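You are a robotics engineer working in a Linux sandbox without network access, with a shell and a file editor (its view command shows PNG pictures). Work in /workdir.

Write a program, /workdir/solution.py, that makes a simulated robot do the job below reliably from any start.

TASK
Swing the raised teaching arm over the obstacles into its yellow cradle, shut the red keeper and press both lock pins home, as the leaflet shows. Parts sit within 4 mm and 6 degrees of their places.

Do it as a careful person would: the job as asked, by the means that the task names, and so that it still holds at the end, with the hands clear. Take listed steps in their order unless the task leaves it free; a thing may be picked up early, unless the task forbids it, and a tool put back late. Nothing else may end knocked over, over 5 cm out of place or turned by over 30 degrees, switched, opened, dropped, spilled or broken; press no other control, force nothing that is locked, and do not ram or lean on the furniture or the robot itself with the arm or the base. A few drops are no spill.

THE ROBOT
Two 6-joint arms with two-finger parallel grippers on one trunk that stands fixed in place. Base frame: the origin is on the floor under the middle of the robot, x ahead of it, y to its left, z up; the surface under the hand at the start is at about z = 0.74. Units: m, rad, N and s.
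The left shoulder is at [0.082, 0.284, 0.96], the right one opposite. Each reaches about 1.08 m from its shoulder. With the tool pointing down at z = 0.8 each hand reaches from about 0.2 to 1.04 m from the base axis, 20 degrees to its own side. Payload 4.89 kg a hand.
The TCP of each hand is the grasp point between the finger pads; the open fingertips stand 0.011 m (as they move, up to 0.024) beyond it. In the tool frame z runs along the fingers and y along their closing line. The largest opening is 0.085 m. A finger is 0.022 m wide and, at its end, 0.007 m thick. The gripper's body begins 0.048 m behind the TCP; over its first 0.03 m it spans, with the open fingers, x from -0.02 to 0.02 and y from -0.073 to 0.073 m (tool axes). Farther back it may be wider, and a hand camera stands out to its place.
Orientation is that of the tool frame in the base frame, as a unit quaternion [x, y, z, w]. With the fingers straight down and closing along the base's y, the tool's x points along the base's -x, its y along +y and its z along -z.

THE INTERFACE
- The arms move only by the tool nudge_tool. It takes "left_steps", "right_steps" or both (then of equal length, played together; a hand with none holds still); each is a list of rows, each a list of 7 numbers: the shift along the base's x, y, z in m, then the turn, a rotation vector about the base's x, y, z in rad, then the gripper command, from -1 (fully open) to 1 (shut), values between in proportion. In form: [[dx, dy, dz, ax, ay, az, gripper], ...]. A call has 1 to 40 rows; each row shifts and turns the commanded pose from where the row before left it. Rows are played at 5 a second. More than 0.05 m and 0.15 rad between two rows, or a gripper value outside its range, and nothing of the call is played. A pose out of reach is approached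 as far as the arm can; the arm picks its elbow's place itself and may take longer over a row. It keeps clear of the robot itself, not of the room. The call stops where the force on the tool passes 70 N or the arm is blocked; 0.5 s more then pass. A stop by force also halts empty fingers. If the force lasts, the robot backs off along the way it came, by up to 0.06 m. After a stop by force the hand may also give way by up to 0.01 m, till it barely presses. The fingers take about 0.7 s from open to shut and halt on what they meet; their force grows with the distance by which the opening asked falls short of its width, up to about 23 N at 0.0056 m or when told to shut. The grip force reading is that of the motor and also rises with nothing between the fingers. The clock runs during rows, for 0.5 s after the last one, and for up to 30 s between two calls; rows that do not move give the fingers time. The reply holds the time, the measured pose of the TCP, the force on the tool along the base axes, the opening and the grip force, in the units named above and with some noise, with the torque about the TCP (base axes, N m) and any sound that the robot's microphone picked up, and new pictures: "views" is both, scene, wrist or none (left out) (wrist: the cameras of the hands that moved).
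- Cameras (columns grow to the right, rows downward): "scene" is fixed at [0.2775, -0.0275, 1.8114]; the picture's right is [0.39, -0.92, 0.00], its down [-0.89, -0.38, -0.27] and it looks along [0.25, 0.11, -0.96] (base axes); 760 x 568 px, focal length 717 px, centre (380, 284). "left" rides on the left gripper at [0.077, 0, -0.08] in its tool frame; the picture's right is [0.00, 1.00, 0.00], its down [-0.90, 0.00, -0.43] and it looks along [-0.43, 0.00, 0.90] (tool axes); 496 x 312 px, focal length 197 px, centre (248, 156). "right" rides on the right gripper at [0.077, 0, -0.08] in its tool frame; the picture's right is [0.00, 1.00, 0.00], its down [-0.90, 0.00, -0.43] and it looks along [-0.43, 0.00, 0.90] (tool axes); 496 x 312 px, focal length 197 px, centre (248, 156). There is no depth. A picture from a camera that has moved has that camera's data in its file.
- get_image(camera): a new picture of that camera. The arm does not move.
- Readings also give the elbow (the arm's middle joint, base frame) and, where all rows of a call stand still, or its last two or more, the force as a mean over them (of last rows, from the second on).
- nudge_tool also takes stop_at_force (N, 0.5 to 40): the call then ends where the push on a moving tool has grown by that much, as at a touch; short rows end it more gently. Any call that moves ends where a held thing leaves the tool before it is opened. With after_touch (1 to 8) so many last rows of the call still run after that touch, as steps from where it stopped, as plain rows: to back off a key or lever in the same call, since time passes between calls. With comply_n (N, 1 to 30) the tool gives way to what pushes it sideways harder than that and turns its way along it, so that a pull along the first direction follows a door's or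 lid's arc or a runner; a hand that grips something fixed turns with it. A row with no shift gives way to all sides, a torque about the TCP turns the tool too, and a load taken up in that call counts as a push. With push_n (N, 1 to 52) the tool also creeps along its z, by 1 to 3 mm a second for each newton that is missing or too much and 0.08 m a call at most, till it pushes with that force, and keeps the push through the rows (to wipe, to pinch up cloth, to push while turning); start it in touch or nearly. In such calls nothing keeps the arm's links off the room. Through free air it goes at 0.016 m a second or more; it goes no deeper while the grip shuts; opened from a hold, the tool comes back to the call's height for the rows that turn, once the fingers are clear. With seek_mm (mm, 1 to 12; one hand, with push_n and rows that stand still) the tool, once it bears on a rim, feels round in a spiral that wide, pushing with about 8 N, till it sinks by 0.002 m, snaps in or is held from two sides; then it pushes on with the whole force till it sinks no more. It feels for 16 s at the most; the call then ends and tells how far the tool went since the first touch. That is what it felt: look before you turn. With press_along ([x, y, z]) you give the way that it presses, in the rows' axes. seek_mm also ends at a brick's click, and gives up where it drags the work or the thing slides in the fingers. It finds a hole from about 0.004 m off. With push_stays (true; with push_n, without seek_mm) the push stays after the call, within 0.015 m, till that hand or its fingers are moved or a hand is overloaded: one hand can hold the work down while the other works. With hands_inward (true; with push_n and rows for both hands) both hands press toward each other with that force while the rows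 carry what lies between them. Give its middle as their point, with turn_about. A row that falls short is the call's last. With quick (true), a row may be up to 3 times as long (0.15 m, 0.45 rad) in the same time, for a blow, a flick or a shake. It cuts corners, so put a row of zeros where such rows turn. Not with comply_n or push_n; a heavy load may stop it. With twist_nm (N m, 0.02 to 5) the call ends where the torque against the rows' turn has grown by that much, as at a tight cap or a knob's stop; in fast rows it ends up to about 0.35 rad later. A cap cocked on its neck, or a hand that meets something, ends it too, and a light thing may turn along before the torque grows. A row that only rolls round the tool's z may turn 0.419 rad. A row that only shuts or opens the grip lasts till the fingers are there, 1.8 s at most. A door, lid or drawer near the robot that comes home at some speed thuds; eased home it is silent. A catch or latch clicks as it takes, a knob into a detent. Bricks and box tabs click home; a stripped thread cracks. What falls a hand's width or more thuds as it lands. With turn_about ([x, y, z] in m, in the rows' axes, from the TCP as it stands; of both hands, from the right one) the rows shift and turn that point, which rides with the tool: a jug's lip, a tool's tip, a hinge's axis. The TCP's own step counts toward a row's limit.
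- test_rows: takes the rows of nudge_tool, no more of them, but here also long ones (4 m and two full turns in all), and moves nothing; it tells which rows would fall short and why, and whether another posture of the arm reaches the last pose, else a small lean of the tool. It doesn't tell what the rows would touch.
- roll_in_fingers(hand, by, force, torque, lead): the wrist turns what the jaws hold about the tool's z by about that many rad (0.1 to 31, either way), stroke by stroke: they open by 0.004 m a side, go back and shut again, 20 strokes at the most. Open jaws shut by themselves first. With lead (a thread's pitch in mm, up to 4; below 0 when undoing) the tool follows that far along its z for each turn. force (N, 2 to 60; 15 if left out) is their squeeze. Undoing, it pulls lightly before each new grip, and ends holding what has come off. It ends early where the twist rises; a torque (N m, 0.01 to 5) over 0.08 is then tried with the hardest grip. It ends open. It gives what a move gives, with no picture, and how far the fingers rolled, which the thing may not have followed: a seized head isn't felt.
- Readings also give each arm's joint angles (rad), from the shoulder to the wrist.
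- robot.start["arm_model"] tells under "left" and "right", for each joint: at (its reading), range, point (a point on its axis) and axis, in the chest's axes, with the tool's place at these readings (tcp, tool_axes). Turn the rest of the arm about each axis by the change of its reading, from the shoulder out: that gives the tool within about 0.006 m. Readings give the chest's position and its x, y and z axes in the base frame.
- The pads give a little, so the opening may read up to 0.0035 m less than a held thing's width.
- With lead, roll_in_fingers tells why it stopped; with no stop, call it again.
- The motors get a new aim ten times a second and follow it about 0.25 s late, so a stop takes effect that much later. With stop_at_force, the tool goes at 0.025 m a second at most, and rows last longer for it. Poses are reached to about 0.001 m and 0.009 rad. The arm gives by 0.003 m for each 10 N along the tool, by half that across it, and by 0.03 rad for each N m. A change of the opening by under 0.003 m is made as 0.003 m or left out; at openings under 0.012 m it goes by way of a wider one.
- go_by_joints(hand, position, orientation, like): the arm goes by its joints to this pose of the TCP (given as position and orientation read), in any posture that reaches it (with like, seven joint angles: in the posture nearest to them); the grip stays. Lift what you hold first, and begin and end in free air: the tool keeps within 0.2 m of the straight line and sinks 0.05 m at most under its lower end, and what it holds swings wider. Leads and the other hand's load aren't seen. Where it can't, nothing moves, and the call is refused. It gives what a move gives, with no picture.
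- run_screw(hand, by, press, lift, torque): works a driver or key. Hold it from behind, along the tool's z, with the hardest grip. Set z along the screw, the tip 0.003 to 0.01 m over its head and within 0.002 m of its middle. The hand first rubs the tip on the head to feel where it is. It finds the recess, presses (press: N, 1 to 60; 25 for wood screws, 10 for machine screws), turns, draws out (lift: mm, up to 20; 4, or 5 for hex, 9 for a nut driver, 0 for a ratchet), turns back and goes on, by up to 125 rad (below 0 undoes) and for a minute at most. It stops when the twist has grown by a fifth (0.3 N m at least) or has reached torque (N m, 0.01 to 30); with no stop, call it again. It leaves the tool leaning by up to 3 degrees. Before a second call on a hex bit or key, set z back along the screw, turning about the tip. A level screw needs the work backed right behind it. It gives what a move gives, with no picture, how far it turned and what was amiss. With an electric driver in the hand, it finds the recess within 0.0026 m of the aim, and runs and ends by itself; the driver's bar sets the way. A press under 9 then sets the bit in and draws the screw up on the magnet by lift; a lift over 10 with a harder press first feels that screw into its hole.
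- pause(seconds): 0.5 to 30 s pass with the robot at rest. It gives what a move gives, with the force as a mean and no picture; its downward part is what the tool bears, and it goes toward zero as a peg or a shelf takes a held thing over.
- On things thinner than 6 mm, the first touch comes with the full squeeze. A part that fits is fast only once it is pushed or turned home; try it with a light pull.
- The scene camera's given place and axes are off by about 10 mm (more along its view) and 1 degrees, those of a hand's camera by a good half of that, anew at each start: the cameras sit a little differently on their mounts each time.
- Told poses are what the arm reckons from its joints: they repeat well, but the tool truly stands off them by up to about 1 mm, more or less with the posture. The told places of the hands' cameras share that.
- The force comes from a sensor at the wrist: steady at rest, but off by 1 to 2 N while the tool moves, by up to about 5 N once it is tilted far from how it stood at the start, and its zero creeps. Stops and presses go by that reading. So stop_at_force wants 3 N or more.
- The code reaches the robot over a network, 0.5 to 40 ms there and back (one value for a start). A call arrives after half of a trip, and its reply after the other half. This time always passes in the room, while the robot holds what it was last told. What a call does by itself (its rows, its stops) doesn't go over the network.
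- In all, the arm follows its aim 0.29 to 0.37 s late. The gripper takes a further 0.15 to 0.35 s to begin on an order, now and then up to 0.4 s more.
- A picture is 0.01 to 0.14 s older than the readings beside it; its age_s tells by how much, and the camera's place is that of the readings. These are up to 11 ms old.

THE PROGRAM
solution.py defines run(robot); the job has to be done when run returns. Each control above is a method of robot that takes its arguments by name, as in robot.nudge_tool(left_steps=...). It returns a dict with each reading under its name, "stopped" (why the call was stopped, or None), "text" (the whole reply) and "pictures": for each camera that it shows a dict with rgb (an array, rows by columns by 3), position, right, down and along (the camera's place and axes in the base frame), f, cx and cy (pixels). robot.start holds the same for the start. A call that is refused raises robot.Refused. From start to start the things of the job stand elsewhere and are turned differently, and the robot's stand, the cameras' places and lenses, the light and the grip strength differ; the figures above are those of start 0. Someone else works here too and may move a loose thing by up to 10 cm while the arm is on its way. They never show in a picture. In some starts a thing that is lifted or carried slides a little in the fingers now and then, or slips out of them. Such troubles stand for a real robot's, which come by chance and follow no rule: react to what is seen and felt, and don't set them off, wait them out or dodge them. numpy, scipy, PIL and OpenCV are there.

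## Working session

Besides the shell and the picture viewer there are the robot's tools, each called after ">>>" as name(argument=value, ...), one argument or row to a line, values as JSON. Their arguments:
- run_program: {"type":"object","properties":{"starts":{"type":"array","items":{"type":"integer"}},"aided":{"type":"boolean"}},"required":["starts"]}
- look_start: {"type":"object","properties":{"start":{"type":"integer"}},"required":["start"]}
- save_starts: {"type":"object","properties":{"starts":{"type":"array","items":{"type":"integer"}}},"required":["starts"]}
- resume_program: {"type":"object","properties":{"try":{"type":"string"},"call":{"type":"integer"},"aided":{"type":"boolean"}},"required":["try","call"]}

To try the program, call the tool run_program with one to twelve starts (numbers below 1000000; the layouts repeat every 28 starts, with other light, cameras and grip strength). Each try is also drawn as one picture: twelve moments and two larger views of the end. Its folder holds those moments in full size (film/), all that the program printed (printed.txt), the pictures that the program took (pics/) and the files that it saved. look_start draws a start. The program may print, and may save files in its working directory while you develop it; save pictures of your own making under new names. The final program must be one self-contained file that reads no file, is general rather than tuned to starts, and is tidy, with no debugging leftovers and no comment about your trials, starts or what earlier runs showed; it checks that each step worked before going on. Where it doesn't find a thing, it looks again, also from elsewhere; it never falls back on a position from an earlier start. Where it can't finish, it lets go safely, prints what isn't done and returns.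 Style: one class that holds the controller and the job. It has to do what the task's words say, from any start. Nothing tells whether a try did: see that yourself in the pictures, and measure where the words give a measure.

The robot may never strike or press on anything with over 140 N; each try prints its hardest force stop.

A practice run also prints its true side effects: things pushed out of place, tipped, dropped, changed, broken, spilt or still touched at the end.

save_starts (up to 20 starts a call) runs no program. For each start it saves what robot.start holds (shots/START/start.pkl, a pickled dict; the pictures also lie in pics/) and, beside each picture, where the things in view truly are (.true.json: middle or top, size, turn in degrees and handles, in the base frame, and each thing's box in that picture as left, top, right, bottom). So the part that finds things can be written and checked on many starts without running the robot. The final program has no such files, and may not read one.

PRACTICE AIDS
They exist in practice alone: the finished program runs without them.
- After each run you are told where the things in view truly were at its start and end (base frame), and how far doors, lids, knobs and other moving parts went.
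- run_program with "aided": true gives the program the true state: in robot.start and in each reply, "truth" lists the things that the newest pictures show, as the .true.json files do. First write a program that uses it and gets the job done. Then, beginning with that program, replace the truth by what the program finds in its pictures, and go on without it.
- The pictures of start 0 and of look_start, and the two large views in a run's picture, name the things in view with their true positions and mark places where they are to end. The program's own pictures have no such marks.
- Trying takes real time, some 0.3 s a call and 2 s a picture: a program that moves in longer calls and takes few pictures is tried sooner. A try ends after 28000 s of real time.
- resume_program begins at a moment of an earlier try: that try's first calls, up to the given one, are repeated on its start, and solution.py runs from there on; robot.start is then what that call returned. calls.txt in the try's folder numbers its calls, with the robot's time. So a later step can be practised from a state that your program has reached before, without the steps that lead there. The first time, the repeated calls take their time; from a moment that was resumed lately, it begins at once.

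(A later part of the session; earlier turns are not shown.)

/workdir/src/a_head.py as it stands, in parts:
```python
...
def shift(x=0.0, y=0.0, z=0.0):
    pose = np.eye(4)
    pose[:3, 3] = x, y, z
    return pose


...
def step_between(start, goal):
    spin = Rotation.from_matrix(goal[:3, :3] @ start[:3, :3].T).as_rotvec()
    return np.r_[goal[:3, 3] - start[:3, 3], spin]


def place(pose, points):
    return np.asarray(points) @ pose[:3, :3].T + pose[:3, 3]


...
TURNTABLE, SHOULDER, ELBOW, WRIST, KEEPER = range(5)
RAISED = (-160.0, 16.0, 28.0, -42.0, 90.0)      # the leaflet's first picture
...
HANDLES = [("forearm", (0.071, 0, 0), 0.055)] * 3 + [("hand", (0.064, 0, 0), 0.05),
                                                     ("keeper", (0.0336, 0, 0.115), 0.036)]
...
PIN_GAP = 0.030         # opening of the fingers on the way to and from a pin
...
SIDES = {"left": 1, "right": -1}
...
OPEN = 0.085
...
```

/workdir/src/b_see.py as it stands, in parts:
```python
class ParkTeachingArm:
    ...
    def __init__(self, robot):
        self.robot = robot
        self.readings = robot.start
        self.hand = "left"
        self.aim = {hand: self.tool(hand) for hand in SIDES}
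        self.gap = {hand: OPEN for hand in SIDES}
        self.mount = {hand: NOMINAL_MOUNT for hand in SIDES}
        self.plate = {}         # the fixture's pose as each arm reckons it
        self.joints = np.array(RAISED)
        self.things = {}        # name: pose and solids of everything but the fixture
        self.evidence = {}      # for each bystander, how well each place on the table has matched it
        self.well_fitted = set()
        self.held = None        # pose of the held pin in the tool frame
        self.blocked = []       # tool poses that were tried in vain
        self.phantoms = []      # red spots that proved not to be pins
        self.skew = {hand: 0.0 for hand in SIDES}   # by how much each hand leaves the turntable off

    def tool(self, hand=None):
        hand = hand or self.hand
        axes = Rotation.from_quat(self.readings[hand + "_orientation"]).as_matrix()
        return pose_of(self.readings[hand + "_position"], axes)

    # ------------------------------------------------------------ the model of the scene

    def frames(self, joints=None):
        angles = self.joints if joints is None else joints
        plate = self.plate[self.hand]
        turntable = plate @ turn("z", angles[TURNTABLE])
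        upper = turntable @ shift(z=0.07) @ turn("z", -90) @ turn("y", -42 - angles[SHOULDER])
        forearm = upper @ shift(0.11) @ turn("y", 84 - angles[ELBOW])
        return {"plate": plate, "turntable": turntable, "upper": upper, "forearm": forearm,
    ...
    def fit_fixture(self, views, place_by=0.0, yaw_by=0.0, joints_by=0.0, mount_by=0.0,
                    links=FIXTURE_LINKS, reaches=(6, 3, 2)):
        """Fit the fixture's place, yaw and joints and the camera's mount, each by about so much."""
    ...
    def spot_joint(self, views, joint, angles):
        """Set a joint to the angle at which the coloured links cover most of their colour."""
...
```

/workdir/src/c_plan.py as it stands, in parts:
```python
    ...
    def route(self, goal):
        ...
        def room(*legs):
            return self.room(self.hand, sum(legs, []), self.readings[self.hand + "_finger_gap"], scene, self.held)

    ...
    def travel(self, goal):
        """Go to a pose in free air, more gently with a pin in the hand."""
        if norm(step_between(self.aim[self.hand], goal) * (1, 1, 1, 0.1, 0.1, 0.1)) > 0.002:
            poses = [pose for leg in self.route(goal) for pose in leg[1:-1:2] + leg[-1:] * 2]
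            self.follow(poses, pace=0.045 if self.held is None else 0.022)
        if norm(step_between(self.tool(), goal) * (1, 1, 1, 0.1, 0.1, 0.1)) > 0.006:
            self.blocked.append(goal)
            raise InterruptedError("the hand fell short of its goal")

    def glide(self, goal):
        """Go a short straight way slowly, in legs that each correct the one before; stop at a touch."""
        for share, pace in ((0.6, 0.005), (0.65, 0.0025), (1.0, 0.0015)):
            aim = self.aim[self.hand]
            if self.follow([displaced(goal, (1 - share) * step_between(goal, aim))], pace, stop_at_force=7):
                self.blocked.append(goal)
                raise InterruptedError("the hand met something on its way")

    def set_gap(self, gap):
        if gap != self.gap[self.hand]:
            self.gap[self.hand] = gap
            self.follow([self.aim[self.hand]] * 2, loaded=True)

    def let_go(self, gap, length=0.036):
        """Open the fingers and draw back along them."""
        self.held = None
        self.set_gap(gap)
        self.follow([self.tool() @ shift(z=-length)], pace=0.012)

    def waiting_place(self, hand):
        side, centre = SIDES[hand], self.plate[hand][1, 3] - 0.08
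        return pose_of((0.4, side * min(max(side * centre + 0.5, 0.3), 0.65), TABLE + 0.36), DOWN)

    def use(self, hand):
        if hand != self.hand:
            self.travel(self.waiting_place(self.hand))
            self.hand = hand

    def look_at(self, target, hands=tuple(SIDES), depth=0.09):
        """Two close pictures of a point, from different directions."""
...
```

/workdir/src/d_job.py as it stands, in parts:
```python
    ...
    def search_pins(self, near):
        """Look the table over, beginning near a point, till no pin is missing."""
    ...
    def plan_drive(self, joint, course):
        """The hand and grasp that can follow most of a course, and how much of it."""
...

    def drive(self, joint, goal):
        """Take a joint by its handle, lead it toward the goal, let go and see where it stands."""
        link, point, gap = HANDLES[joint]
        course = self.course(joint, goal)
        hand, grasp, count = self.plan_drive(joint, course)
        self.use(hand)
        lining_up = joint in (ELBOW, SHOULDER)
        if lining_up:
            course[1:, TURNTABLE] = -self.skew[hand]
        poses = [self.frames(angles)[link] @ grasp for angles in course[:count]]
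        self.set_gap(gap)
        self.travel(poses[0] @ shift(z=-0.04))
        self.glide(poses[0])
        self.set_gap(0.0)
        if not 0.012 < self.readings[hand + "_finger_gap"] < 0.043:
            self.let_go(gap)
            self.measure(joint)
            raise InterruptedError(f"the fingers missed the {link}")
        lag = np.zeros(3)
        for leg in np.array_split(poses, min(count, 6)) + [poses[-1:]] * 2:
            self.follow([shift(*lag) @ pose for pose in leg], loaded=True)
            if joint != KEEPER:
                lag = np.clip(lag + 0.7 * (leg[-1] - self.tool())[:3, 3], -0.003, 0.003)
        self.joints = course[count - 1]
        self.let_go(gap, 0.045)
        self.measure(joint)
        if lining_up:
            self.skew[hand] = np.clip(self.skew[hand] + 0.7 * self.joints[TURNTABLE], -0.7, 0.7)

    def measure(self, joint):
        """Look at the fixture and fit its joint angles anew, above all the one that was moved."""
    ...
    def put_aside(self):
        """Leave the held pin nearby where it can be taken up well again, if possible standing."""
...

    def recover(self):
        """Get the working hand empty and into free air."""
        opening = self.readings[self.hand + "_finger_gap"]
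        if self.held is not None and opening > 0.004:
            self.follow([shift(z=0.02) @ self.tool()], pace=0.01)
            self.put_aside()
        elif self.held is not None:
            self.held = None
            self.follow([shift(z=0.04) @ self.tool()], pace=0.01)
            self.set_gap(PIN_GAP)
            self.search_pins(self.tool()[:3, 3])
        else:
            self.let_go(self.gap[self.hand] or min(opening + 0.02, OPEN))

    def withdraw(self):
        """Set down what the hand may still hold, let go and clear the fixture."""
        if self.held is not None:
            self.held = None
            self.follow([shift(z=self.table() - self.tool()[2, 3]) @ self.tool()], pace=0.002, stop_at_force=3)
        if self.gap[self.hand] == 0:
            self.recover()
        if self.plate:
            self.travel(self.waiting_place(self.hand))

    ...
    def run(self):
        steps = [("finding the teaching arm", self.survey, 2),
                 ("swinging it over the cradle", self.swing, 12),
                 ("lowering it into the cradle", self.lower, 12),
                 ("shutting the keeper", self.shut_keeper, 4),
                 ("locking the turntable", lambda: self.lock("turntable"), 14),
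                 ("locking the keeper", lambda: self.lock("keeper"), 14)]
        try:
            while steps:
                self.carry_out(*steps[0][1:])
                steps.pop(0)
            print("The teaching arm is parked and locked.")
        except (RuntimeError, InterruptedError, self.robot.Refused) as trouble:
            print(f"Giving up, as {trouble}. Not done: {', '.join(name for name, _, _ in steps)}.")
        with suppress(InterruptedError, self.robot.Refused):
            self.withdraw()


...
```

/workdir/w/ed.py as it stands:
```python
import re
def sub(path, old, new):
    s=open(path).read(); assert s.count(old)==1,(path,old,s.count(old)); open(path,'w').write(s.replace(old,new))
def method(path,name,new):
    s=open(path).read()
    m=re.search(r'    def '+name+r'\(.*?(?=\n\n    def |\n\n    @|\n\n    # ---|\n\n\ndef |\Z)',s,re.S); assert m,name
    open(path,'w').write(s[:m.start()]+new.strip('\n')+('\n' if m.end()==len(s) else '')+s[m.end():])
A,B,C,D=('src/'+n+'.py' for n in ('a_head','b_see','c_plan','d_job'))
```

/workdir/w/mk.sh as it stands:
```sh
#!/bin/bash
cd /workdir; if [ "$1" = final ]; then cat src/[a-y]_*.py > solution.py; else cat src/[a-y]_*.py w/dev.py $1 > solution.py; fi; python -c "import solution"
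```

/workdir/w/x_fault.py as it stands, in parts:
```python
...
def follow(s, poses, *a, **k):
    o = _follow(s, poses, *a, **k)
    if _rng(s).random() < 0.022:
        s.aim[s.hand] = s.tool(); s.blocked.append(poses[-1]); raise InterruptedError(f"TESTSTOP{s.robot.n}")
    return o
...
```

>>> run_program(
  starts=[56,58,59,63,65,68],
  aided=true,
)

```text
start 56: the program ran to its end; ended at 376 s after 226 calls; force stops 0; side effects: none; picture: runs/018_start56/film.png
truly, at the start (base frame, m): lock pin middle [0.699, 0.518, 0.763], turned 125.0 degrees; lock pin middle [0.622, -0.283, 0.763], turned 75.0 degrees; teaching arm hand middle [0.589, 0.332, 0.909], turned to -42.0 degrees (shut 0.0, open -42.0); teaching arm forearm middle [0.626, 0.23, 0.906], turned to 28.0 degrees (shut 0.0, open 28.0); keeper bar middle [0.706, -0.12, 0.832], turned to 90.0 degrees (shut 0.0, open 90.0); teaching arm upper link middle [0.657, 0.145, 0.869], turned to 16.0 degrees (shut 0.0, open 16.0); wooden pillar middle [0.5, 0.24, 0.782], turned -110.0 degrees; pin holder middle [0.69, -0.31, 0.753], turned -90.0 degrees; marker cone middle [0.49, 0.12, 0.792], turned -78.0 degrees; teaching arm turntable middle [0.674, 0.111, 0.786], turned to -160.0 degrees (shut 0.0, open -160.0); pin holder middle [0.69, 0.41, 0.753], turned -90.0 degrees; green cylinder middle [0.5, 0.0, 0.775], turned -90.0 degrees
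truly, at the end (base frame, m): lock pin middle [0.622, -0.283, 0.763], turned 75.0 degrees
truly, parts that move: teaching arm hand turns from 0 (shut) to -42 (open) degrees: -42 at the start, -42.5 to 21.1 on the way, 19 at the end; teaching arm forearm turns from 0 (shut) to 28 (open) degrees: 28 at the start, -5.6 to 28 on the way, -5.6 at the end; keeper bar turns from 0 (shut) to 90 (open) degrees: 90 at the start, 90 to 90 on the way, 90 at the end; teaching arm upper link turns from 0 (shut) to 16 (open) degrees: 16 at the start, -5.5 to 23.9 on the way, 23.5 at the end; teaching arm turntable turns from 0 (shut) to -160 (open) degrees: -160 at the start, -160 to 0.3 on the way, 0.2 at the end

start 58: the program ran to its end; ended at 562 s after 323 calls; force stops 0; side effects: none; picture: runs/018_start58/film.png
truly, at the start (base frame, m): lock pin middle [0.791, 0.29, 0.763], turned -20.0 degrees; lock pin middle [0.901, -0.267, 0.763], turned 23.0 degrees; teaching arm forearm middle [0.726, 0.28, 0.906], turned to 28.0 degrees (shut 0.0, open 28.0); teaching arm hand middle [0.689, 0.382, 0.909], turned to -42.0 degrees (shut 0.0, open -42.0); teaching arm upper link middle [0.757, 0.195, 0.869], turned to 16.0 degrees (shut 0.0, open 16.0); wooden pillar middle [0.6, 0.29, 0.782], turned -110.0 degrees; marker cone middle [0.59, 0.17, 0.792], turned -78.0 degrees; green cylinder middle [0.6, 0.05, 0.775], turned -90.0 degrees; teaching arm turntable middle [0.774, 0.161, 0.786], turned to -160.0 degrees (shut 0.0, open -160.0)
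truly, at the end (base frame, m): lock pin middle [0.714, 0.16, 0.777], turned -65.0 degrees; lock pin middle [0.748, -0.068, 0.833], turned 83.0 degrees
truly, parts that move: teaching arm forearm turns from 0 (shut) to 28 (open) degrees: 28 at the start, -1.6 to 29.2 on the way, -1.2 at the end; teaching arm hand turns from 0 (shut) to -42 (open) degrees: -42 at the start, -42.5 to 2.4 on the way, -0.3 at the end; teaching arm upper link turns from 0 (shut) to 16 (open) degrees: 16 at the start, 0.8 to 16 on the way, 0.8 at the end; teaching arm turntable turns from 0 (shut) to -160 (open) degrees: -160 at the start, -160 to 0.3 on the way, 0.2 at the end; keeper bar turns from 0 (shut) to 90 (open) degrees: 90 at the start, -0 to 91 on the way, 0.3 at the end

start 59: the program ran to its end; ended at 263 s after 145 calls; force stops 0; side effects: none; picture: runs/018_start59/film.png
truly, at the start (base frame, m): lock pin middle [0.645, 0.189, 0.763], turned -172.0 degrees; lock pin middle [0.529, -0.223, 0.763], turned -47.0 degrees; teaching arm forearm middle [0.626, 0.18, 0.906], turned to 28.0 degrees (shut 0.0, open 28.0); teaching arm hand middle [0.589, 0.282, 0.909], turned to -42.0 degrees (shut 0.0, open -42.0); teaching arm upper link middle [0.657, 0.095, 0.869], turned to 16.0 degrees (shut 0.0, open 16.0); wooden pillar middle [0.5, 0.19, 0.782], turned -110.0 degrees; teaching arm turntable middle [0.674, 0.062, 0.786], turned to -160.0 degrees (shut 0.0, open -160.0); pin holder middle [0.69, 0.36, 0.753], turned -90.0 degrees; marker cone middle [0.49, 0.07, 0.792], turned -78.0 degrees; keeper bar middle [0.706, -0.17, 0.832], turned to 90.0 degrees (shut 0.0, open 90.0); leaflet middle [0.873, 0.061, 0.873], turned -104.0 degrees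; green cylinder middle [0.5, -0.05, 0.775], turned -90.0 degrees; pin holder middle [0.69, -0.36, 0.753], turned -90.0 degrees
truly, at the end (base frame, m): lock pin middle [0.645, 0.189, 0.763], turned -172.0 degrees; lock pin middle [0.529, -0.223, 0.763], turned -47.0 degrees; wooden pillar middle [0.5, 0.19, 0.782], turned -110.0 degrees
truly, parts that move: teaching arm forearm turns from 0 (shut) to 28 (open) degrees: 28 at the start, -0.4 to 28.3 on the way, 2.9 at the end; teaching arm hand turns from 0 (shut) to -42 (open) degrees: -42 at the start, -42.5 to 25 on the way, 25 at the end; teaching arm upper link turns from 0 (shut) to 16 (open) degrees: 16 at the start, -7.5 to 16.6 on the way, -7.4 at the end; teaching arm turntable turns from 0 (shut) to -160 (open) degrees: -160 at the start, -160 to 0.3 on the way, 0.1 at the end; keeper bar turns from 0 (shut) to 90 (open) degrees: 90 at the start, 90 to 90 on the way, 90 at the end

start 63: the program ran to its end; ended at 471 s after 279 calls; force stops 0; side effects: none; picture: runs/018_start63/film.png
truly, at the start (base frame, m): lock pin middle [0.639, 0.154, 0.763], turned -104.0 degrees; lock pin middle [0.709, -0.212, 0.763], turned -20.0 degrees; teaching arm forearm middle [0.526, 0.18, 0.906], turned to 28.0 degrees (shut 0.0, open 28.0); keeper bar middle [0.606, -0.17, 0.832], turned to 90.0 degrees (shut 0.0, open 90.0); teaching arm hand middle [0.489, 0.282, 0.909], turned to -42.0 degrees (shut 0.0, open -42.0); teaching arm upper link middle [0.557, 0.095, 0.869], turned to 16.0 degrees (shut 0.0, open 16.0); pin holder middle [0.59, -0.36, 0.753], turned -90.0 degrees; green cylinder middle [0.4, -0.05, 0.775], turned -90.0 degrees; teaching arm turntable middle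 [0.574, 0.061, 0.786], turned to -160.0 degrees (shut 0.0, open -160.0); leaflet middle [0.783, 0.074, 0.873], turned -88.0 degrees; wooden pillar middle [0.4, 0.19, 0.782], turned -110.0 degrees; pin holder middle [0.59, 0.36, 0.753], turned -90.0 degrees; marker cone middle [0.39, 0.07, 0.792], turned -78.0 degrees
truly, at the end (base frame, m): lock pin middle [0.514, 0.06, 0.777], turned -134.0 degrees; lock pin middle [0.548, -0.168, 0.833], turned -5.0 degrees; pin holder middle [0.59, 0.36, 0.753], turned -90.0 degrees; pin holder middle [0.59, -0.36, 0.753], turned -90.0 degrees; wooden pillar middle [0.4, 0.19, 0.782], turned -110.0 degrees
truly, parts that move: teaching arm forearm turns from 0 (shut) to 28 (open) degrees: 28 at the start, -1.5 to 28.4 on the way, -1.4 at the end; keeper bar turns from 0 (shut) to 90 (open) degrees: 90 at the start, -0 to 90 on the way, 0 at the end; teaching arm hand turns from 0 (shut) to -42 (open) degrees: -42 at the start, -42.5 to 1.1 on the way, 0.8 at the end; teaching arm upper link turns from 0 (shut) to 16 (open) degrees: 16 at the start, 0.6 to 16 on the way, 0.6 at the end; teaching arm turntable turns from 0 (shut) to -160 (open) degrees: -160 at the start, -160 to 0.7 on the way, -0.1 at the end

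start 65: the program ran to its end; ended at 56 s after 35 calls; force stops 0; side effects: none; picture: runs/018_start65/film.png
truly, at the start (base frame, m): lock pin middle [0.494, 0.305, 0.763], turned 122.0 degrees; lock pin middle [0.715, -0.234, 0.763], turned -150.0 degrees; teaching arm hand middle [0.539, 0.282, 0.909], turned to -42.0 degrees (shut 0.0, open -42.0); teaching arm forearm middle [0.576, 0.18, 0.906], turned to 28.0 degrees (shut 0.0, open 28.0); keeper bar middle [0.656, -0.17, 0.832], turned to 90.0 degrees (shut 0.0, open 90.0); teaching arm upper link middle [0.607, 0.095, 0.869], turned to 16.0 degrees (shut 0.0, open 16.0); green cylinder middle [0.45, -0.05, 0.775], turned -90.0 degrees; wooden pillar middle [0.45, 0.19, 0.782], turned -110.0 degrees; teaching arm turntable middle [0.624, 0.061, 0.786], turned to -160.0 degrees (shut 0.0, open -160.0); pin holder middle [0.64, -0.36, 0.753], turned -90.0 degrees; marker cone middle [0.44, 0.07, 0.792], turned -78.0 degrees; pin holder middle [0.64, 0.36, 0.753], turned -90.0 degrees; leaflet middle [0.881, -0.024, 0.873], turned -82.0 degrees
truly, at the end (base frame, m): lock pin middle [0.494, 0.305, 0.763], turned 122.0 degrees; lock pin middle [0.715, -0.234, 0.763], turned -150.0 degrees; teaching arm hand middle [0.539, 0.282, 0.909], turned to -42.0 degrees (shut 0.0, open -42.0); teaching arm forearm middle [0.576, 0.18, 0.906], turned to 28.0 degrees (shut 0.0, open 28.0); wooden pillar middle [0.45, 0.19, 0.782], turned -110.0 degrees; pin holder middle [0.64, 0.36, 0.753], turned -90.0 degrees
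truly, parts that move: teaching arm hand turns from 0 (shut) to -42 (open) degrees: -42 at the start, -42 to -42 on the way, -42 at the end; teaching arm forearm turns from 0 (shut) to 28 (open) degrees: 28 at the start, 28 to 28 on the way, 28 at the end; keeper bar turns from 0 (shut) to 90 (open) degrees: 90 at the start, 90 to 90 on the way, 90 at the end; teaching arm upper link turns from 0 (shut) to 16 (open) degrees: 16 at the start, 16 to 16 on the way, 16 at the end; teaching arm turntable turns from 0 (shut) to -160 (open) degrees: -160 at the start, -160 to -160 on the way, -160 at the end

start 68: the program ran to its end; ended at 728 s after 419 calls; force stops 0; side effects: none; picture: runs/018_start68/film.png
truly, at the start (base frame, m): lock pin middle [0.685, 0.176, 0.763], turned -162.0 degrees; lock pin middle [0.608, -0.288, 0.763], turned -170.0 degrees; teaching arm forearm middle [0.626, 0.23, 0.906], turned to 28.0 degrees (shut 0.0, open 28.0); teaching arm hand middle [0.589, 0.332, 0.909], turned to -42.0 degrees (shut 0.0, open -42.0); teaching arm upper link middle [0.657, 0.145, 0.869], turned to 16.0 degrees (shut 0.0, open 16.0); wooden pillar middle [0.5, 0.24, 0.782], turned -110.0 degrees; marker cone middle [0.49, 0.12, 0.792], turned -78.0 degrees; keeper bar middle [0.706, -0.12, 0.832], turned to 90.0 degrees (shut 0.0, open 90.0); teaching arm turntable middle [0.674, 0.111, 0.786], turned to -160.0 degrees (shut 0.0, open -160.0); green cylinder middle [0.5, 0.0, 0.775], turned -90.0 degrees; pin holder middle [0.69, 0.41, 0.753], turned -90.0 degrees; pin holder middle [0.69, -0.31, 0.753], turned -90.0 degrees; leaflet middle [0.873, 0.113, 0.873], turned -75.0 degrees
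truly, at the end (base frame, m): lock pin middle [0.614, 0.11, 0.777], turned -1.0 degrees; lock pin middle [0.648, -0.118, 0.833], turned -155.0 degrees; wooden pillar middle [0.5, 0.24, 0.782], turned -110.0 degrees
truly, parts that move: teaching arm forearm turns from 0 (shut) to 28 (open) degrees: 28 at the start, -2.1 to 28.2 on the way, -2.1 at the end; teaching arm hand turns from 0 (shut) to -42 (open) degrees: -42 at the start, -43.4 to 0.8 on the way, 0.8 at the end; teaching arm upper link turns from 0 (shut) to 16 (open) degrees: 16 at the start, 1 to 16.2 on the way, 1 at the end; keeper bar turns from 0 (shut) to 90 (open) degrees: 90 at the start, -0 to 91 on the way, 0.1 at the end; teaching arm turntable turns from 0 (shut) to -160 (open) degrees: -160 at the start, -160 to 0.7 on the way, 0 at the end
```

```bash
cd /workdir && python w/log.py 018 | cut -c1-1100
```

```text
018_start56 survey D0 D3 |TESTSTOP63. recover D3 |TESTSTOP74. recover D3 |the fingers missed the hand. recover D3 D2 D1 |TESTSTOP141. recover D1 |TESTSTOP144. recover D1 D1 |TESTSTOP173. recover D1 q0.48 q0.20 q0.41 q0.15 |the teaching arm doesn't stand as expected. recover D3 q0.49 q0.16 q0.42 q0.08 |the teaching arm doesn't stand as expected. recover D3 |Giving up, as no hand can get at the hand. Not done: lowering it into the cradle, shutting the keeper, locking the turntable, locking the keeper. |calls 226 pics 30 cpu 18
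018_start58 survey D0 D3 D3 |TESTSTOP97. recover D2 D3 |TESTSTOP136. recover D1 D4 pick |TESTJOG [-60.2, -17.1] pick |TESTJOG [11.0, 60.6] pick pick |TESTJOG [-22.3, 5.9] pick |TESTJOG [-7.8, 6.1] insert d7.9 d14.4 |TESTSTOP238. recover press !snap#243 pick |TESTJOG [-46.3, 64.8] pick insert |TESTSTOP280. recover put_aside pick insert d5.4 d13.7 press !snap#314 |DONE |calls 323 pics 50 cpu 27
018_start59 survey D0 |TESTSTOP40. recover D0 D3 D2 D1 |TESTSTOP119. recover D1 D1 |Giving up, as no hand can get at the forearm. Not done: lowering it into the cradle, shutting the keeper, locking the turntable, locking the keeper. |calls 145 pics 20 cpu 28
018_start63 survey D0 D3 D2 D1 D4 |TESTSTOP145. recover D4 pick |TESTJOG [-0.4, -30.6] pick |TESTJOG [-54.7, 24.4] pick pick |TESTJOG [-16.3, 9.9] pick |TESTJOG [-2.3, 4.7] insert d5.5 d14.2 press !snap#226 pick |TESTJOG [-59.6, 32.6] pick insert d7.4 d15.1 press !snap#270 |DONE |calls 279 pics 47 cpu 20
018_start65 survey |TESTSTOP11. recover survey |TESTSTOP35. |Giving up, as it didn't work in 2 tries. Not done: finding the teaching arm, swinging it over the cradle, lowering it into the cradle, shutting the ke |calls 35 pics 10 cpu 2
018_start68 survey D0 pick |TESTJOG [-36.0, 7.7] pick |TESTJOG [37.6, 74.9] D0 |TESTSTOP85. recover D0 q0.19 q0.00 |the fingers missed the forearm. recover D0 |TESTSTOP121. recover D0 q0.38 q0.01 |the fingers missed the forearm. recover D0 |TESTSTOP150. recover D0 D3 |TESTSTOP176. recover D3 D2 D1 D4 pick pick |TESTJOG [-9.2, 7.8] |TESTSTOP276. recover pick |TESTJOG [-1.4, 4.9] |TESTSTOP290. recover pick |TESTSTOP307. recover put_aside pick insert d7.1 d14.7 press !snap#341 |TESTSTOP347. recover press pick |TESTJOG [60.5, -11.0] pick insert d1.8 d4.8 d14.4 press |TESTSTOP394. recover press !snap#399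 |TESTSTOP405. recover press |DONE |calls 419 pics 63 cpu 42
```

```bash
cd /workdir && cat > w/e1.py <<'EOF'
exec(open('w/ed.py').read())
method(D,'drive','''    def drive(self, joint, goal):
        """Take a joint by its handle, lead it toward the goal, let go and see where it stands."""
        link, _, gap = HANDLES[joint]
        course = self.course(joint, goal)
        hand, grasp, count = self.plan_drive(joint, course)
        self.use(hand)
        lining_up = joint in (ELBOW, SHOULDER)
        if lining_up:
            course[1:, TURNTABLE] = -self.skew[hand]
        poses = [self.frames(angles)[link] @ grasp for angles in course[:count]]
        self.set_gap(gap)
        self.travel(poses[0] @ shift(z=-0.04))
        self.unmeasured = joint
        self.glide(poses[0])
        self.set_gap(0.0)
        if not 0.012 < self.opening() < 0.043:
            raise InterruptedError(f"the fingers missed the {link}")
        lag = np.zeros(3)
        try:
            for leg in np.array_split(poses, min(count, 6)) + [poses[-1:]] * 2:
                self.follow([shift(*lag) @ pose for pose in leg], loaded=True)
                if joint != KEEPER:
                    lag = np.clip(lag + 0.7 * (leg[-1] - self.tool())[:3, 3], -0.003, 0.003)
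        finally:
            self.joints = course[np.argmin([apart(pose, self.tool()) for pose in poses])]
        self.let_go(gap, 0.045)
        self.measure()
        if lining_up:
            self.skew[hand] = np.clip(self.skew[hand] + 0.7 * self.joints[TURNTABLE], -0.7, 0.7)
''')
method(D,'measure','''    def measure(self):
        """Look at the fixture and fit its joint angles anew, above all the one that was moved."""
        target = place(self.frames()["hand"], (0.03, 0, 0)) + (0, 0, 0.03)
        joint, views = self.unmeasured, []
        for depth in (0.09, 0.16):
            views += self.look_at(target, [self.hand] if views else tuple(SIDES), depth)
            if len(views) > 2:
                self.spot_joint(views, joint, np.linspace(-0.3, 1.2, 75) * RAISED[joint])
            self.fit_fixture(views, 0.0005, 0.1, (2, 2, 3, 4, 5), reaches=(12, 6, 3, 2))
            if self.fit_fixture(views, links=("hand", HANDLES[joint][0]), reaches=(2,)) > 0.5:
                self.unmeasured = None
                return
        raise InterruptedError("the teaching arm doesn't stand as expected")
''')
method(D,'recover','''    def recover(self):
        """Get the working hand empty and into free air, and see what has become of its work."""
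        if self.held is None:
            self.release()
        elif self.opening() > 0.004:
            self.follow([shift(z=0.02) @ self.tool()], pace=0.01)
            self.put_aside()
        else:
            self.held = None
            self.follow([shift(z=0.04) @ self.tool()], pace=0.01)
            self.set_gap(PIN_GAP)
            self.search_pins(self.tool()[:3, 3])
        if self.unmeasured is not None:
            self.measure()
''')
sub(D,'''        if self.gap[self.hand] == 0:
            self.recover()
''','''        if self.gap[self.hand] == 0:
            self.release()
''')
sub(C,'''    def waiting_place(self''','''    def release(self):
        """Let go of whatever the fingers are shut on or stand round."""
        self.let_go(self.gap[self.hand] or min(self.opening() + 0.02, OPEN))

    def waiting_place(self''')
sub(D,'self.survey, 2)','self.survey, 3)')
sub(D,'self.shut_keeper, 4)','self.shut_keeper, 6)')
sub(D,'self.lower, 12)','self.lower, 16)')
sub(B,'''        self.things = {} ''','''        self.unmeasured = None  # a joint that was handled and not looked at since
        self.things = {} ''')
sub(B,'''    # ------------------------------------------------------------ the model of the scene''','''    def opening(self):
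        return self.readings[self.hand + "_finger_gap"]

    # ------------------------------------------------------------ the model of the scene''')
sub(A,'''def place(pose, points):''','''def apart(one, other):
    """The distance between two poses, with a turn counted at a lever of 0.1 m."""
    return norm(step_between(one, other) * (1, 1, 1, 0.1, 0.1, 0.1))


def place(pose, points):''')
sub(C,'norm(step_between(self.aim[self.hand], goal) * (1, 1, 1, 0.1, 0.1, 0.1))','apart(self.aim[self.hand], goal)')
sub(C,'norm(step_between(self.tool(), goal) * (1, 1, 1, 0.1, 0.1, 0.1))','apart(self.tool(), goal)')
for f in (C,D):
    t=open(f).read().replace('self.readings[self.hand + "_finger_gap"]','self.opening()').replace('self.readings[hand + "_finger_gap"]','self.opening()'); open(f,'w').write(t)
EOF
python w/e1.py; w/mk.sh w/x_fault.py; grep -h "fit_fixture q.* ('hand'" runs/01[1-7]*/log.txt | awk '{print $3, $5}' | sort | head -12 | tr '\n' ' '
```

```text
q0.56 'hand') q0.57 'hand') q0.66 'forearm') q0.66 'forearm') q0.66 'forearm') q0.67 'forearm') q0.68 'forearm') q0.68 'forearm') q0.69 'forearm') q0.69 'forearm') q0.69 'forearm') q0.69 'forearm') 
```

>>> run_program(
  starts=[56,59,65,68,73],
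  aided=true,
)

```text
start 56: the program ran to its end; ended at 594 s after 361 calls; force stops 0; side effects: none; picture: runs/019_start56/film.png
truly, at the start (base frame, m): lock pin middle [0.699, 0.518, 0.763], turned 125.0 degrees; lock pin middle [0.622, -0.283, 0.763], turned 75.0 degrees; teaching arm hand middle [0.589, 0.332, 0.909], turned to -42.0 degrees (shut 0.0, open -42.0); teaching arm forearm middle [0.626, 0.23, 0.906], turned to 28.0 degrees (shut 0.0, open 28.0); keeper bar middle [0.706, -0.12, 0.832], turned to 90.0 degrees (shut 0.0, open 90.0); teaching arm upper link middle [0.657, 0.145, 0.869], turned to 16.0 degrees (shut 0.0, open 16.0); wooden pillar middle [0.5, 0.24, 0.782], turned -110.0 degrees; pin holder middle [0.69, -0.31, 0.753], turned -90.0 degrees; marker cone middle [0.49, 0.12, 0.792], turned -78.0 degrees; teaching arm turntable middle [0.674, 0.111, 0.786], turned to -160.0 degrees (shut 0.0, open -160.0); pin holder middle [0.69, 0.41, 0.753], turned -90.0 degrees; green cylinder middle [0.5, 0.0, 0.775], turned -90.0 degrees
truly, at the end (base frame, m): lock pin middle [0.614, 0.11, 0.777], turned 75.0 degrees; lock pin middle [0.648, -0.118, 0.833], turned 90.0 degrees
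truly, parts that move: teaching arm hand turns from 0 (shut) to -42 (open) degrees: -42 at the start, -42.5 to 0.1 on the way, -0.2 at the end; teaching arm forearm turns from 0 (shut) to 28 (open) degrees: 28 at the start, -0.8 to 28 on the way, -0.8 at the end; keeper bar turns from 0 (shut) to 90 (open) degrees: 90 at the start, -0 to 90 on the way, 0.1 at the end; teaching arm upper link turns from 0 (shut) to 16 (open) degrees: 16 at the start, 0.4 to 16.9 on the way, 0.5 at the end; teaching arm turntable turns from 0 (shut) to -160 (open) degrees: -160 at the start, -160 to 0.5 on the way, 0.2 at the end

start 59: the program ran to its end; ended at 470 s after 282 calls; force stops 0; side effects: none; picture: runs/019_start59/film.png
truly, at the start (base frame, m): lock pin middle [0.645, 0.189, 0.763], turned -172.0 degrees; lock pin middle [0.529, -0.223, 0.763], turned -47.0 degrees; teaching arm forearm middle [0.626, 0.18, 0.906], turned to 28.0 degrees (shut 0.0, open 28.0); teaching arm hand middle [0.589, 0.282, 0.909], turned to -42.0 degrees (shut 0.0, open -42.0); teaching arm upper link middle [0.657, 0.095, 0.869], turned to 16.0 degrees (shut 0.0, open 16.0); wooden pillar middle [0.5, 0.19, 0.782], turned -110.0 degrees; teaching arm turntable middle [0.674, 0.062, 0.786], turned to -160.0 degrees (shut 0.0, open -160.0); pin holder middle [0.69, 0.36, 0.753], turned -90.0 degrees; marker cone middle [0.49, 0.07, 0.792], turned -78.0 degrees; keeper bar middle [0.706, -0.17, 0.832], turned to 90.0 degrees (shut 0.0, open 90.0); leaflet middle [0.873, 0.061, 0.873], turned -104.0 degrees; green cylinder middle [0.5, -0.05, 0.775], turned -90.0 degrees; pin holder middle [0.69, -0.36, 0.753], turned -90.0 degrees
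truly, at the end (base frame, m): lock pin middle [0.614, 0.06, 0.777], turned 143.0 degrees; lock pin middle [0.648, -0.168, 0.833], turned -47.0 degrees; wooden pillar middle [0.5, 0.19, 0.782], turned -110.0 degrees
truly, parts that move: teaching arm forearm turns from 0 (shut) to 28 (open) degrees: 28 at the start, -1.3 to 28 on the way, -1 at the end; teaching arm hand turns from 0 (shut) to -42 (open) degrees: -42 at the start, -42.8 to 1.3 on the way, 0.9 at the end; teaching arm upper link turns from 0 (shut) to 16 (open) degrees: 16 at the start, 0.3 to 16.4 on the way, 0.3 at the end; teaching arm turntable turns from 0 (shut) to -160 (open) degrees: -160 at the start, -160 to 0.3 on the way, 0 at the end; keeper bar turns from 0 (shut) to 90 (open) degrees: 90 at the start, -0 to 90.9 on the way, 0 at the end

start 65: the program ran to its end; ended at 693 s after 425 calls; force stops 0; side effects: none; picture: runs/019_start65/film.png
truly, at the start (base frame, m): lock pin middle [0.494, 0.305, 0.763], turned 122.0 degrees; lock pin middle [0.715, -0.234, 0.763], turned -150.0 degrees; teaching arm hand middle [0.539, 0.282, 0.909], turned to -42.0 degrees (shut 0.0, open -42.0); teaching arm forearm middle [0.576, 0.18, 0.906], turned to 28.0 degrees (shut 0.0, open 28.0); keeper bar middle [0.656, -0.17, 0.832], turned to 90.0 degrees (shut 0.0, open 90.0); teaching arm upper link middle [0.607, 0.095, 0.869], turned to 16.0 degrees (shut 0.0, open 16.0); green cylinder middle [0.45, -0.05, 0.775], turned -90.0 degrees; wooden pillar middle [0.45, 0.19, 0.782], turned -110.0 degrees; teaching arm turntable middle [0.624, 0.061, 0.786], turned to -160.0 degrees (shut 0.0, open -160.0); pin holder middle [0.64, -0.36, 0.753], turned -90.0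 degrees; marker cone middle [0.44, 0.07, 0.792], turned -78.0 degrees; pin holder middle [0.64, 0.36, 0.753], turned -90.0 degrees; leaflet middle [0.881, -0.024, 0.873], turned -82.0 degrees
truly, at the end (base frame, m): lock pin middle [0.564, 0.06, 0.777], turned 107.0 degrees; lock pin middle [0.598, -0.168, 0.833], turned -134.0 degrees; wooden pillar middle [0.45, 0.19, 0.782], turned -110.0 degrees; pin holder middle [0.64, 0.36, 0.753], turned -90.0 degrees
truly, parts that move: teaching arm hand turns from 0 (shut) to -42 (open) degrees: -42 at the start, -42.5 to 1.1 on the way, 0.7 at the end; teaching arm forearm turns from 0 (shut) to 28 (open) degrees: 28 at the start, -0.8 to 28.1 on the way, -0.7 at the end; keeper bar turns from 0 (shut) to 90 (open) degrees: 90 at the start, -0 to 90.3 on the way, 0 at the end; teaching arm upper link turns from 0 (shut) to 16 (open) degrees: 16 at the start, 0.2 to 16.4 on the way, 0.2 at the end; teaching arm turntable turns from 0 (shut) to -160 (open) degrees: -160 at the start, -160 to 0.2 on the way, 0.2 at the end

start 68: the program ran to its end; ended at 629 s after 351 calls; force stops 0; side effects: none; picture: runs/019_start68/film.png
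truly, at the start (base frame, m): lock pin middle [0.685, 0.176, 0.763], turned -162.0 degrees; lock pin middle [0.608, -0.288, 0.763], turned -170.0 degrees; teaching arm forearm middle [0.626, 0.23, 0.906], turned to 28.0 degrees (shut 0.0, open 28.0); teaching arm hand middle [0.589, 0.332, 0.909], turned to -42.0 degrees (shut 0.0, open -42.0); teaching arm upper link middle [0.657, 0.145, 0.869], turned to 16.0 degrees (shut 0.0, open 16.0); wooden pillar middle [0.5, 0.24, 0.782], turned -110.0 degrees; marker cone middle [0.49, 0.12, 0.792], turned -78.0 degrees; keeper bar middle [0.706, -0.12, 0.832], turned to 90.0 degrees (shut 0.0, open 90.0); teaching arm turntable middle [0.674, 0.111, 0.786], turned to -160.0 degrees (shut 0.0, open -160.0); green cylinder middle [0.5, 0.0, 0.775], turned -90.0 degrees; pin holder middle [0.69, 0.41, 0.753], turned -90.0 degrees; pin holder middle [0.69, -0.31, 0.753], turned -90.0 degrees; leaflet middle [0.873, 0.113, 0.873], turned -75.0 degrees
truly, at the end (base frame, m): lock pin middle [0.614, 0.11, 0.777], turned -53.0 degrees; lock pin middle [0.648, -0.118, 0.833], turned -155.0 degrees; wooden pillar middle [0.5, 0.24, 0.782], turned -110.0 degrees
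truly, parts that move: teaching arm forearm turns from 0 (shut) to 28 (open) degrees: 28 at the start, -1 to 28 on the way, -0.8 at the end; teaching arm hand turns from 0 (shut) to -42 (open) degrees: -42 at the start, -43 to 0.4 on the way, 0.2 at the end; teaching arm upper link turns from 0 (shut) to 16 (open) degrees: 16 at the start, 0.4 to 16.2 on the way, 0.4 at the end; keeper bar turns from 0 (shut) to 90 (open) degrees: 90 at the start, -0 to 90 on the way, 0.1 at the end; teaching arm turntable turns from 0 (shut) to -160 (open) degrees: -160 at the start, -160.1 to 0.7 on the way, 0.3 at the end

start 73: the program ran to its end; ended at 555 s after 304 calls; force stops 0; side effects: none; picture: runs/019_start73/film.png
truly, at the start (base frame, m): lock pin middle [0.625, 0.063, 0.759], turned 168.0 degrees; lock pin middle [0.531, -0.116, 0.763], turned -85.0 degrees; teaching arm hand middle [0.489, 0.232, 0.909], turned to -42.0 degrees (shut 0.0, open -42.0); teaching arm forearm middle [0.526, 0.13, 0.906], turned to 28.0 degrees (shut 0.0, open 28.0); keeper bar middle [0.606, -0.22, 0.832], turned to 90.0 degrees (shut 0.0, open 90.0); teaching arm upper link middle [0.557, 0.045, 0.869], turned to 16.0 degrees (shut 0.0, open 16.0); pin holder middle [0.59, 0.31, 0.753], turned -90.0 degrees; leaflet middle [0.776, -0.157, 0.873], turned -97.0 degrees; teaching arm turntable middle [0.574, 0.011, 0.786], turned to -160.0 degrees (shut 0.0, open -160.0); wooden pillar middle [0.4, 0.14, 0.782], turned -110.0 degrees; pin holder middle [0.59, -0.41, 0.753], turned -90.0 degrees; notebook middle [0.85, 0.39, 0.746], turned -97.0 degrees; green cylinder middle [0.4, -0.1, 0.775], turned -90.0 degrees; marker cone middle [0.39, 0.02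, 0.792], turned -78.0 degrees
truly, at the end (base frame, m): lock pin middle [0.514, 0.01, 0.777], turned 112.0 degrees; lock pin middle [0.548, -0.218, 0.833], turned 140.0 degrees; pin holder middle [0.59, -0.41, 0.753], turned -90.0 degrees; wooden pillar middle [0.4, 0.14, 0.782], turned -110.0 degrees
truly, parts that move: teaching arm hand turns from 0 (shut) to -42 (open) degrees: -42 at the start, -42.5 to 1.7 on the way, 1.7 at the end; teaching arm forearm turns from 0 (shut) to 28 (open) degrees: 28 at the start, -1.6 to 29 on the way, -0.8 at the end; keeper bar turns from 0 (shut) to 90 (open) degrees: 90 at the start, -0 to 90.9 on the way, 0 at the end; teaching arm upper link turns from 0 (shut) to 16 (open) degrees: 16 at the start, -0 to 16.1 on the way, -0 at the end; teaching arm turntable turns from 0 (shut) to -160 (open) degrees: -160 at the start, -160 to 0.2 on the way, 0.1 at the end
```

```bash
cd /workdir && python w/log.py 019 | cut -c1-1100
```

```text
019_start56 survey D0 D3 |TESTSTOP63. recover D3 |TESTSTOP78. recover D3 D2 D1 |TESTSTOP145. recover |TESTSTOP150. recover D1 D4 |TESTSTOP183. recover D4 pick |TESTJOG [-33.7, -26.7] |TESTJOG [9.4, 68.0] pick pick |TESTJOG [-28.3, -0.6] pick |TESTJOG [-0.0, 9.4] pick insert STOP#261: the held thing left the tool; the comm |the pin has slipped out of its grip. recover search_pins pick insert <held -4.9,19.8,-60> d6.1 d14.4 press !snap#300 pick |TESTJOG [-46.6, -22.7] pick insert d7.3 d15.0 press !snap#344 |TESTSTOP347. recover press |DONE |calls 361 pics 62 cpu 29
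019_start59 survey D0 |TESTSTOP40. recover D0 D0 D3 D2 |TESTSTOP119. recover D1 D4 pick |TESTJOG [39.2, -56.2] pick |TESTJOG [-66.6, -34.7] pick pick |TESTJOG [-1.6, -27.4] pick |TESTJOG [4.2, -6.8] insert d7.4 d14.8 press !snap#231 pick |TESTJOG [58.3, 14.1] pick insert d7.0 d14.9 press !snap#273 |DONE |calls 282 pics 48 cpu 35
019_start65 survey |TESTSTOP11. recover survey |TESTSTOP35. recover survey D0 D3 |TESTSTOP105. recover D3 D2 D1 D4 |TESTSTOP194. recover D4 |TESTSTOP205. recover D4 |TESTSTOP221. recover D4 |TESTSTOP237. recover D4 |TESTSTOP260. recover D4 pick |TESTJOG [-3.0, -77.5] pick |TESTJOG [23.1, -76.4] pick pick |TESTJOG [5.9, -17.3] pick |TESTJOG [-1.1, -11.0] pick insert d7.6 d15.1 press !snap#357 pick |TESTJOG [17.6, -24.6] insert |TESTSTOP382. recover put_aside pick insert d5.2 d14.9 press !snap#416 |DONE |calls 425 pics 72 cpu 33
019_start68 survey D0 pick |TESTJOG [-36.0, 7.7] pick |TESTJOG [37.6, 74.9] D0 |TESTSTOP85. recover D0 D3 |TESTSTOP121. recover D3 |TESTSTOP145. recover D2 D1 |TESTSTOP175. recover D1 D4 pick pick |TESTJOG [1.2, 14.8] pick |TESTJOG [4.3, 3.4] pick insert <held 5.9,19.9,60> d5.5 d14.6 press !snap#276 |TESTSTOP282. recover |TESTSTOP283. recover press |TESTSTOP288. recover press |TESTSTOP293. recover press pick |TESTJOG [49.6, 1.8] pick insert d5.0 d14.8 press !snap#342 |DONE |calls 351 pics 56 cpu 38
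019_start73 survey pick |TESTJOG [55.7, -15.0] pick |TESTJOG [20.5, -28.9] D0 |TESTSTOP60. recover D0 D3 D2 D1 D4 pick |TESTJOG [-26.6, -0.1] pick |TESTJOG [-1.4, 7.1] insert put_aside pick |TESTSTOP218. recover pick insert <held -5.3,20.8,-60> d7.2 d15.5 press !snap#247 |TESTSTOP247. recover press pick |TESTJOG [-55.3, 44.2] pick insert <held 0.5,14.9,45> d6.6 d14.8 press !snap#295 |DONE |calls 304 pics 52 cpu 46
```

```bash
cd /workdir && w/mk.sh final; wc -l solution.py; awk 'length>120{print FILENAME":"FNR": "$0}' src/[a-d]_*.py; python - <<'EOF'
import ast,re
s=open('solution.py').read(); t=ast.parse(s)
names=[n.name for n in ast.walk(t) if isinstance(n,ast.FunctionDef)]+[x.id for n in t.body if isinstance(n,ast.Assign) for x in ast.walk(n.targets[0]) if isinstance(x,ast.Name)]+[a.asname or a.name for n in t.body if isinstance(n,(ast.Import,ast.ImportFrom)) for a in n.names]
print([n for n in names if len(re.findall(r'\b'+n+r'\b',s))<2])
for f in ast.walk(t):
    if isinstance(f,ast.FunctionDef):
        st={x.id for x in ast.walk(f) if isinstance(x,ast.Name) and isinstance(x.ctx,ast.Store)}|{a.arg for a in f.args.args}; ld={x.id for x in ast.walk(f) if isinstance(x,ast.Name) and isinstance(x.ctx,ast.Load)}
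        if st-ld-{'_'}: print(f.name,st-ld)
EOF
```

```text
1485 solution.py
src/b_see.py:377:             return np.linalg.solve(across[chosen].sum(0) + level, np.einsum("nij,nj->i", across[chosen], origins[chosen])
src/c_plan.py:40:                 least = min(least, (heights.max(1) - margins[near]).min() * (plate_counts if part.colour == "grey" else 1))
src/d_job.py:55:                                      lambda hand, pose: self.room(hand, [pose], self.gap[hand], self.scene()), 0.015, 0.02)
src/d_job.py:216:         for hand, spin, (index, (cost, held, _)) in product(SIDES, range(0, 360, 180 if lying else 15), enumerate(holds)):
src/d_job.py:307:                     options += [(cost + self.effort(hand, pose), (hand, pose, (length + 0.004) * way)) for hand in SIDES]
['__init__', 'cdist']
spot_leaflet {'row'}
```

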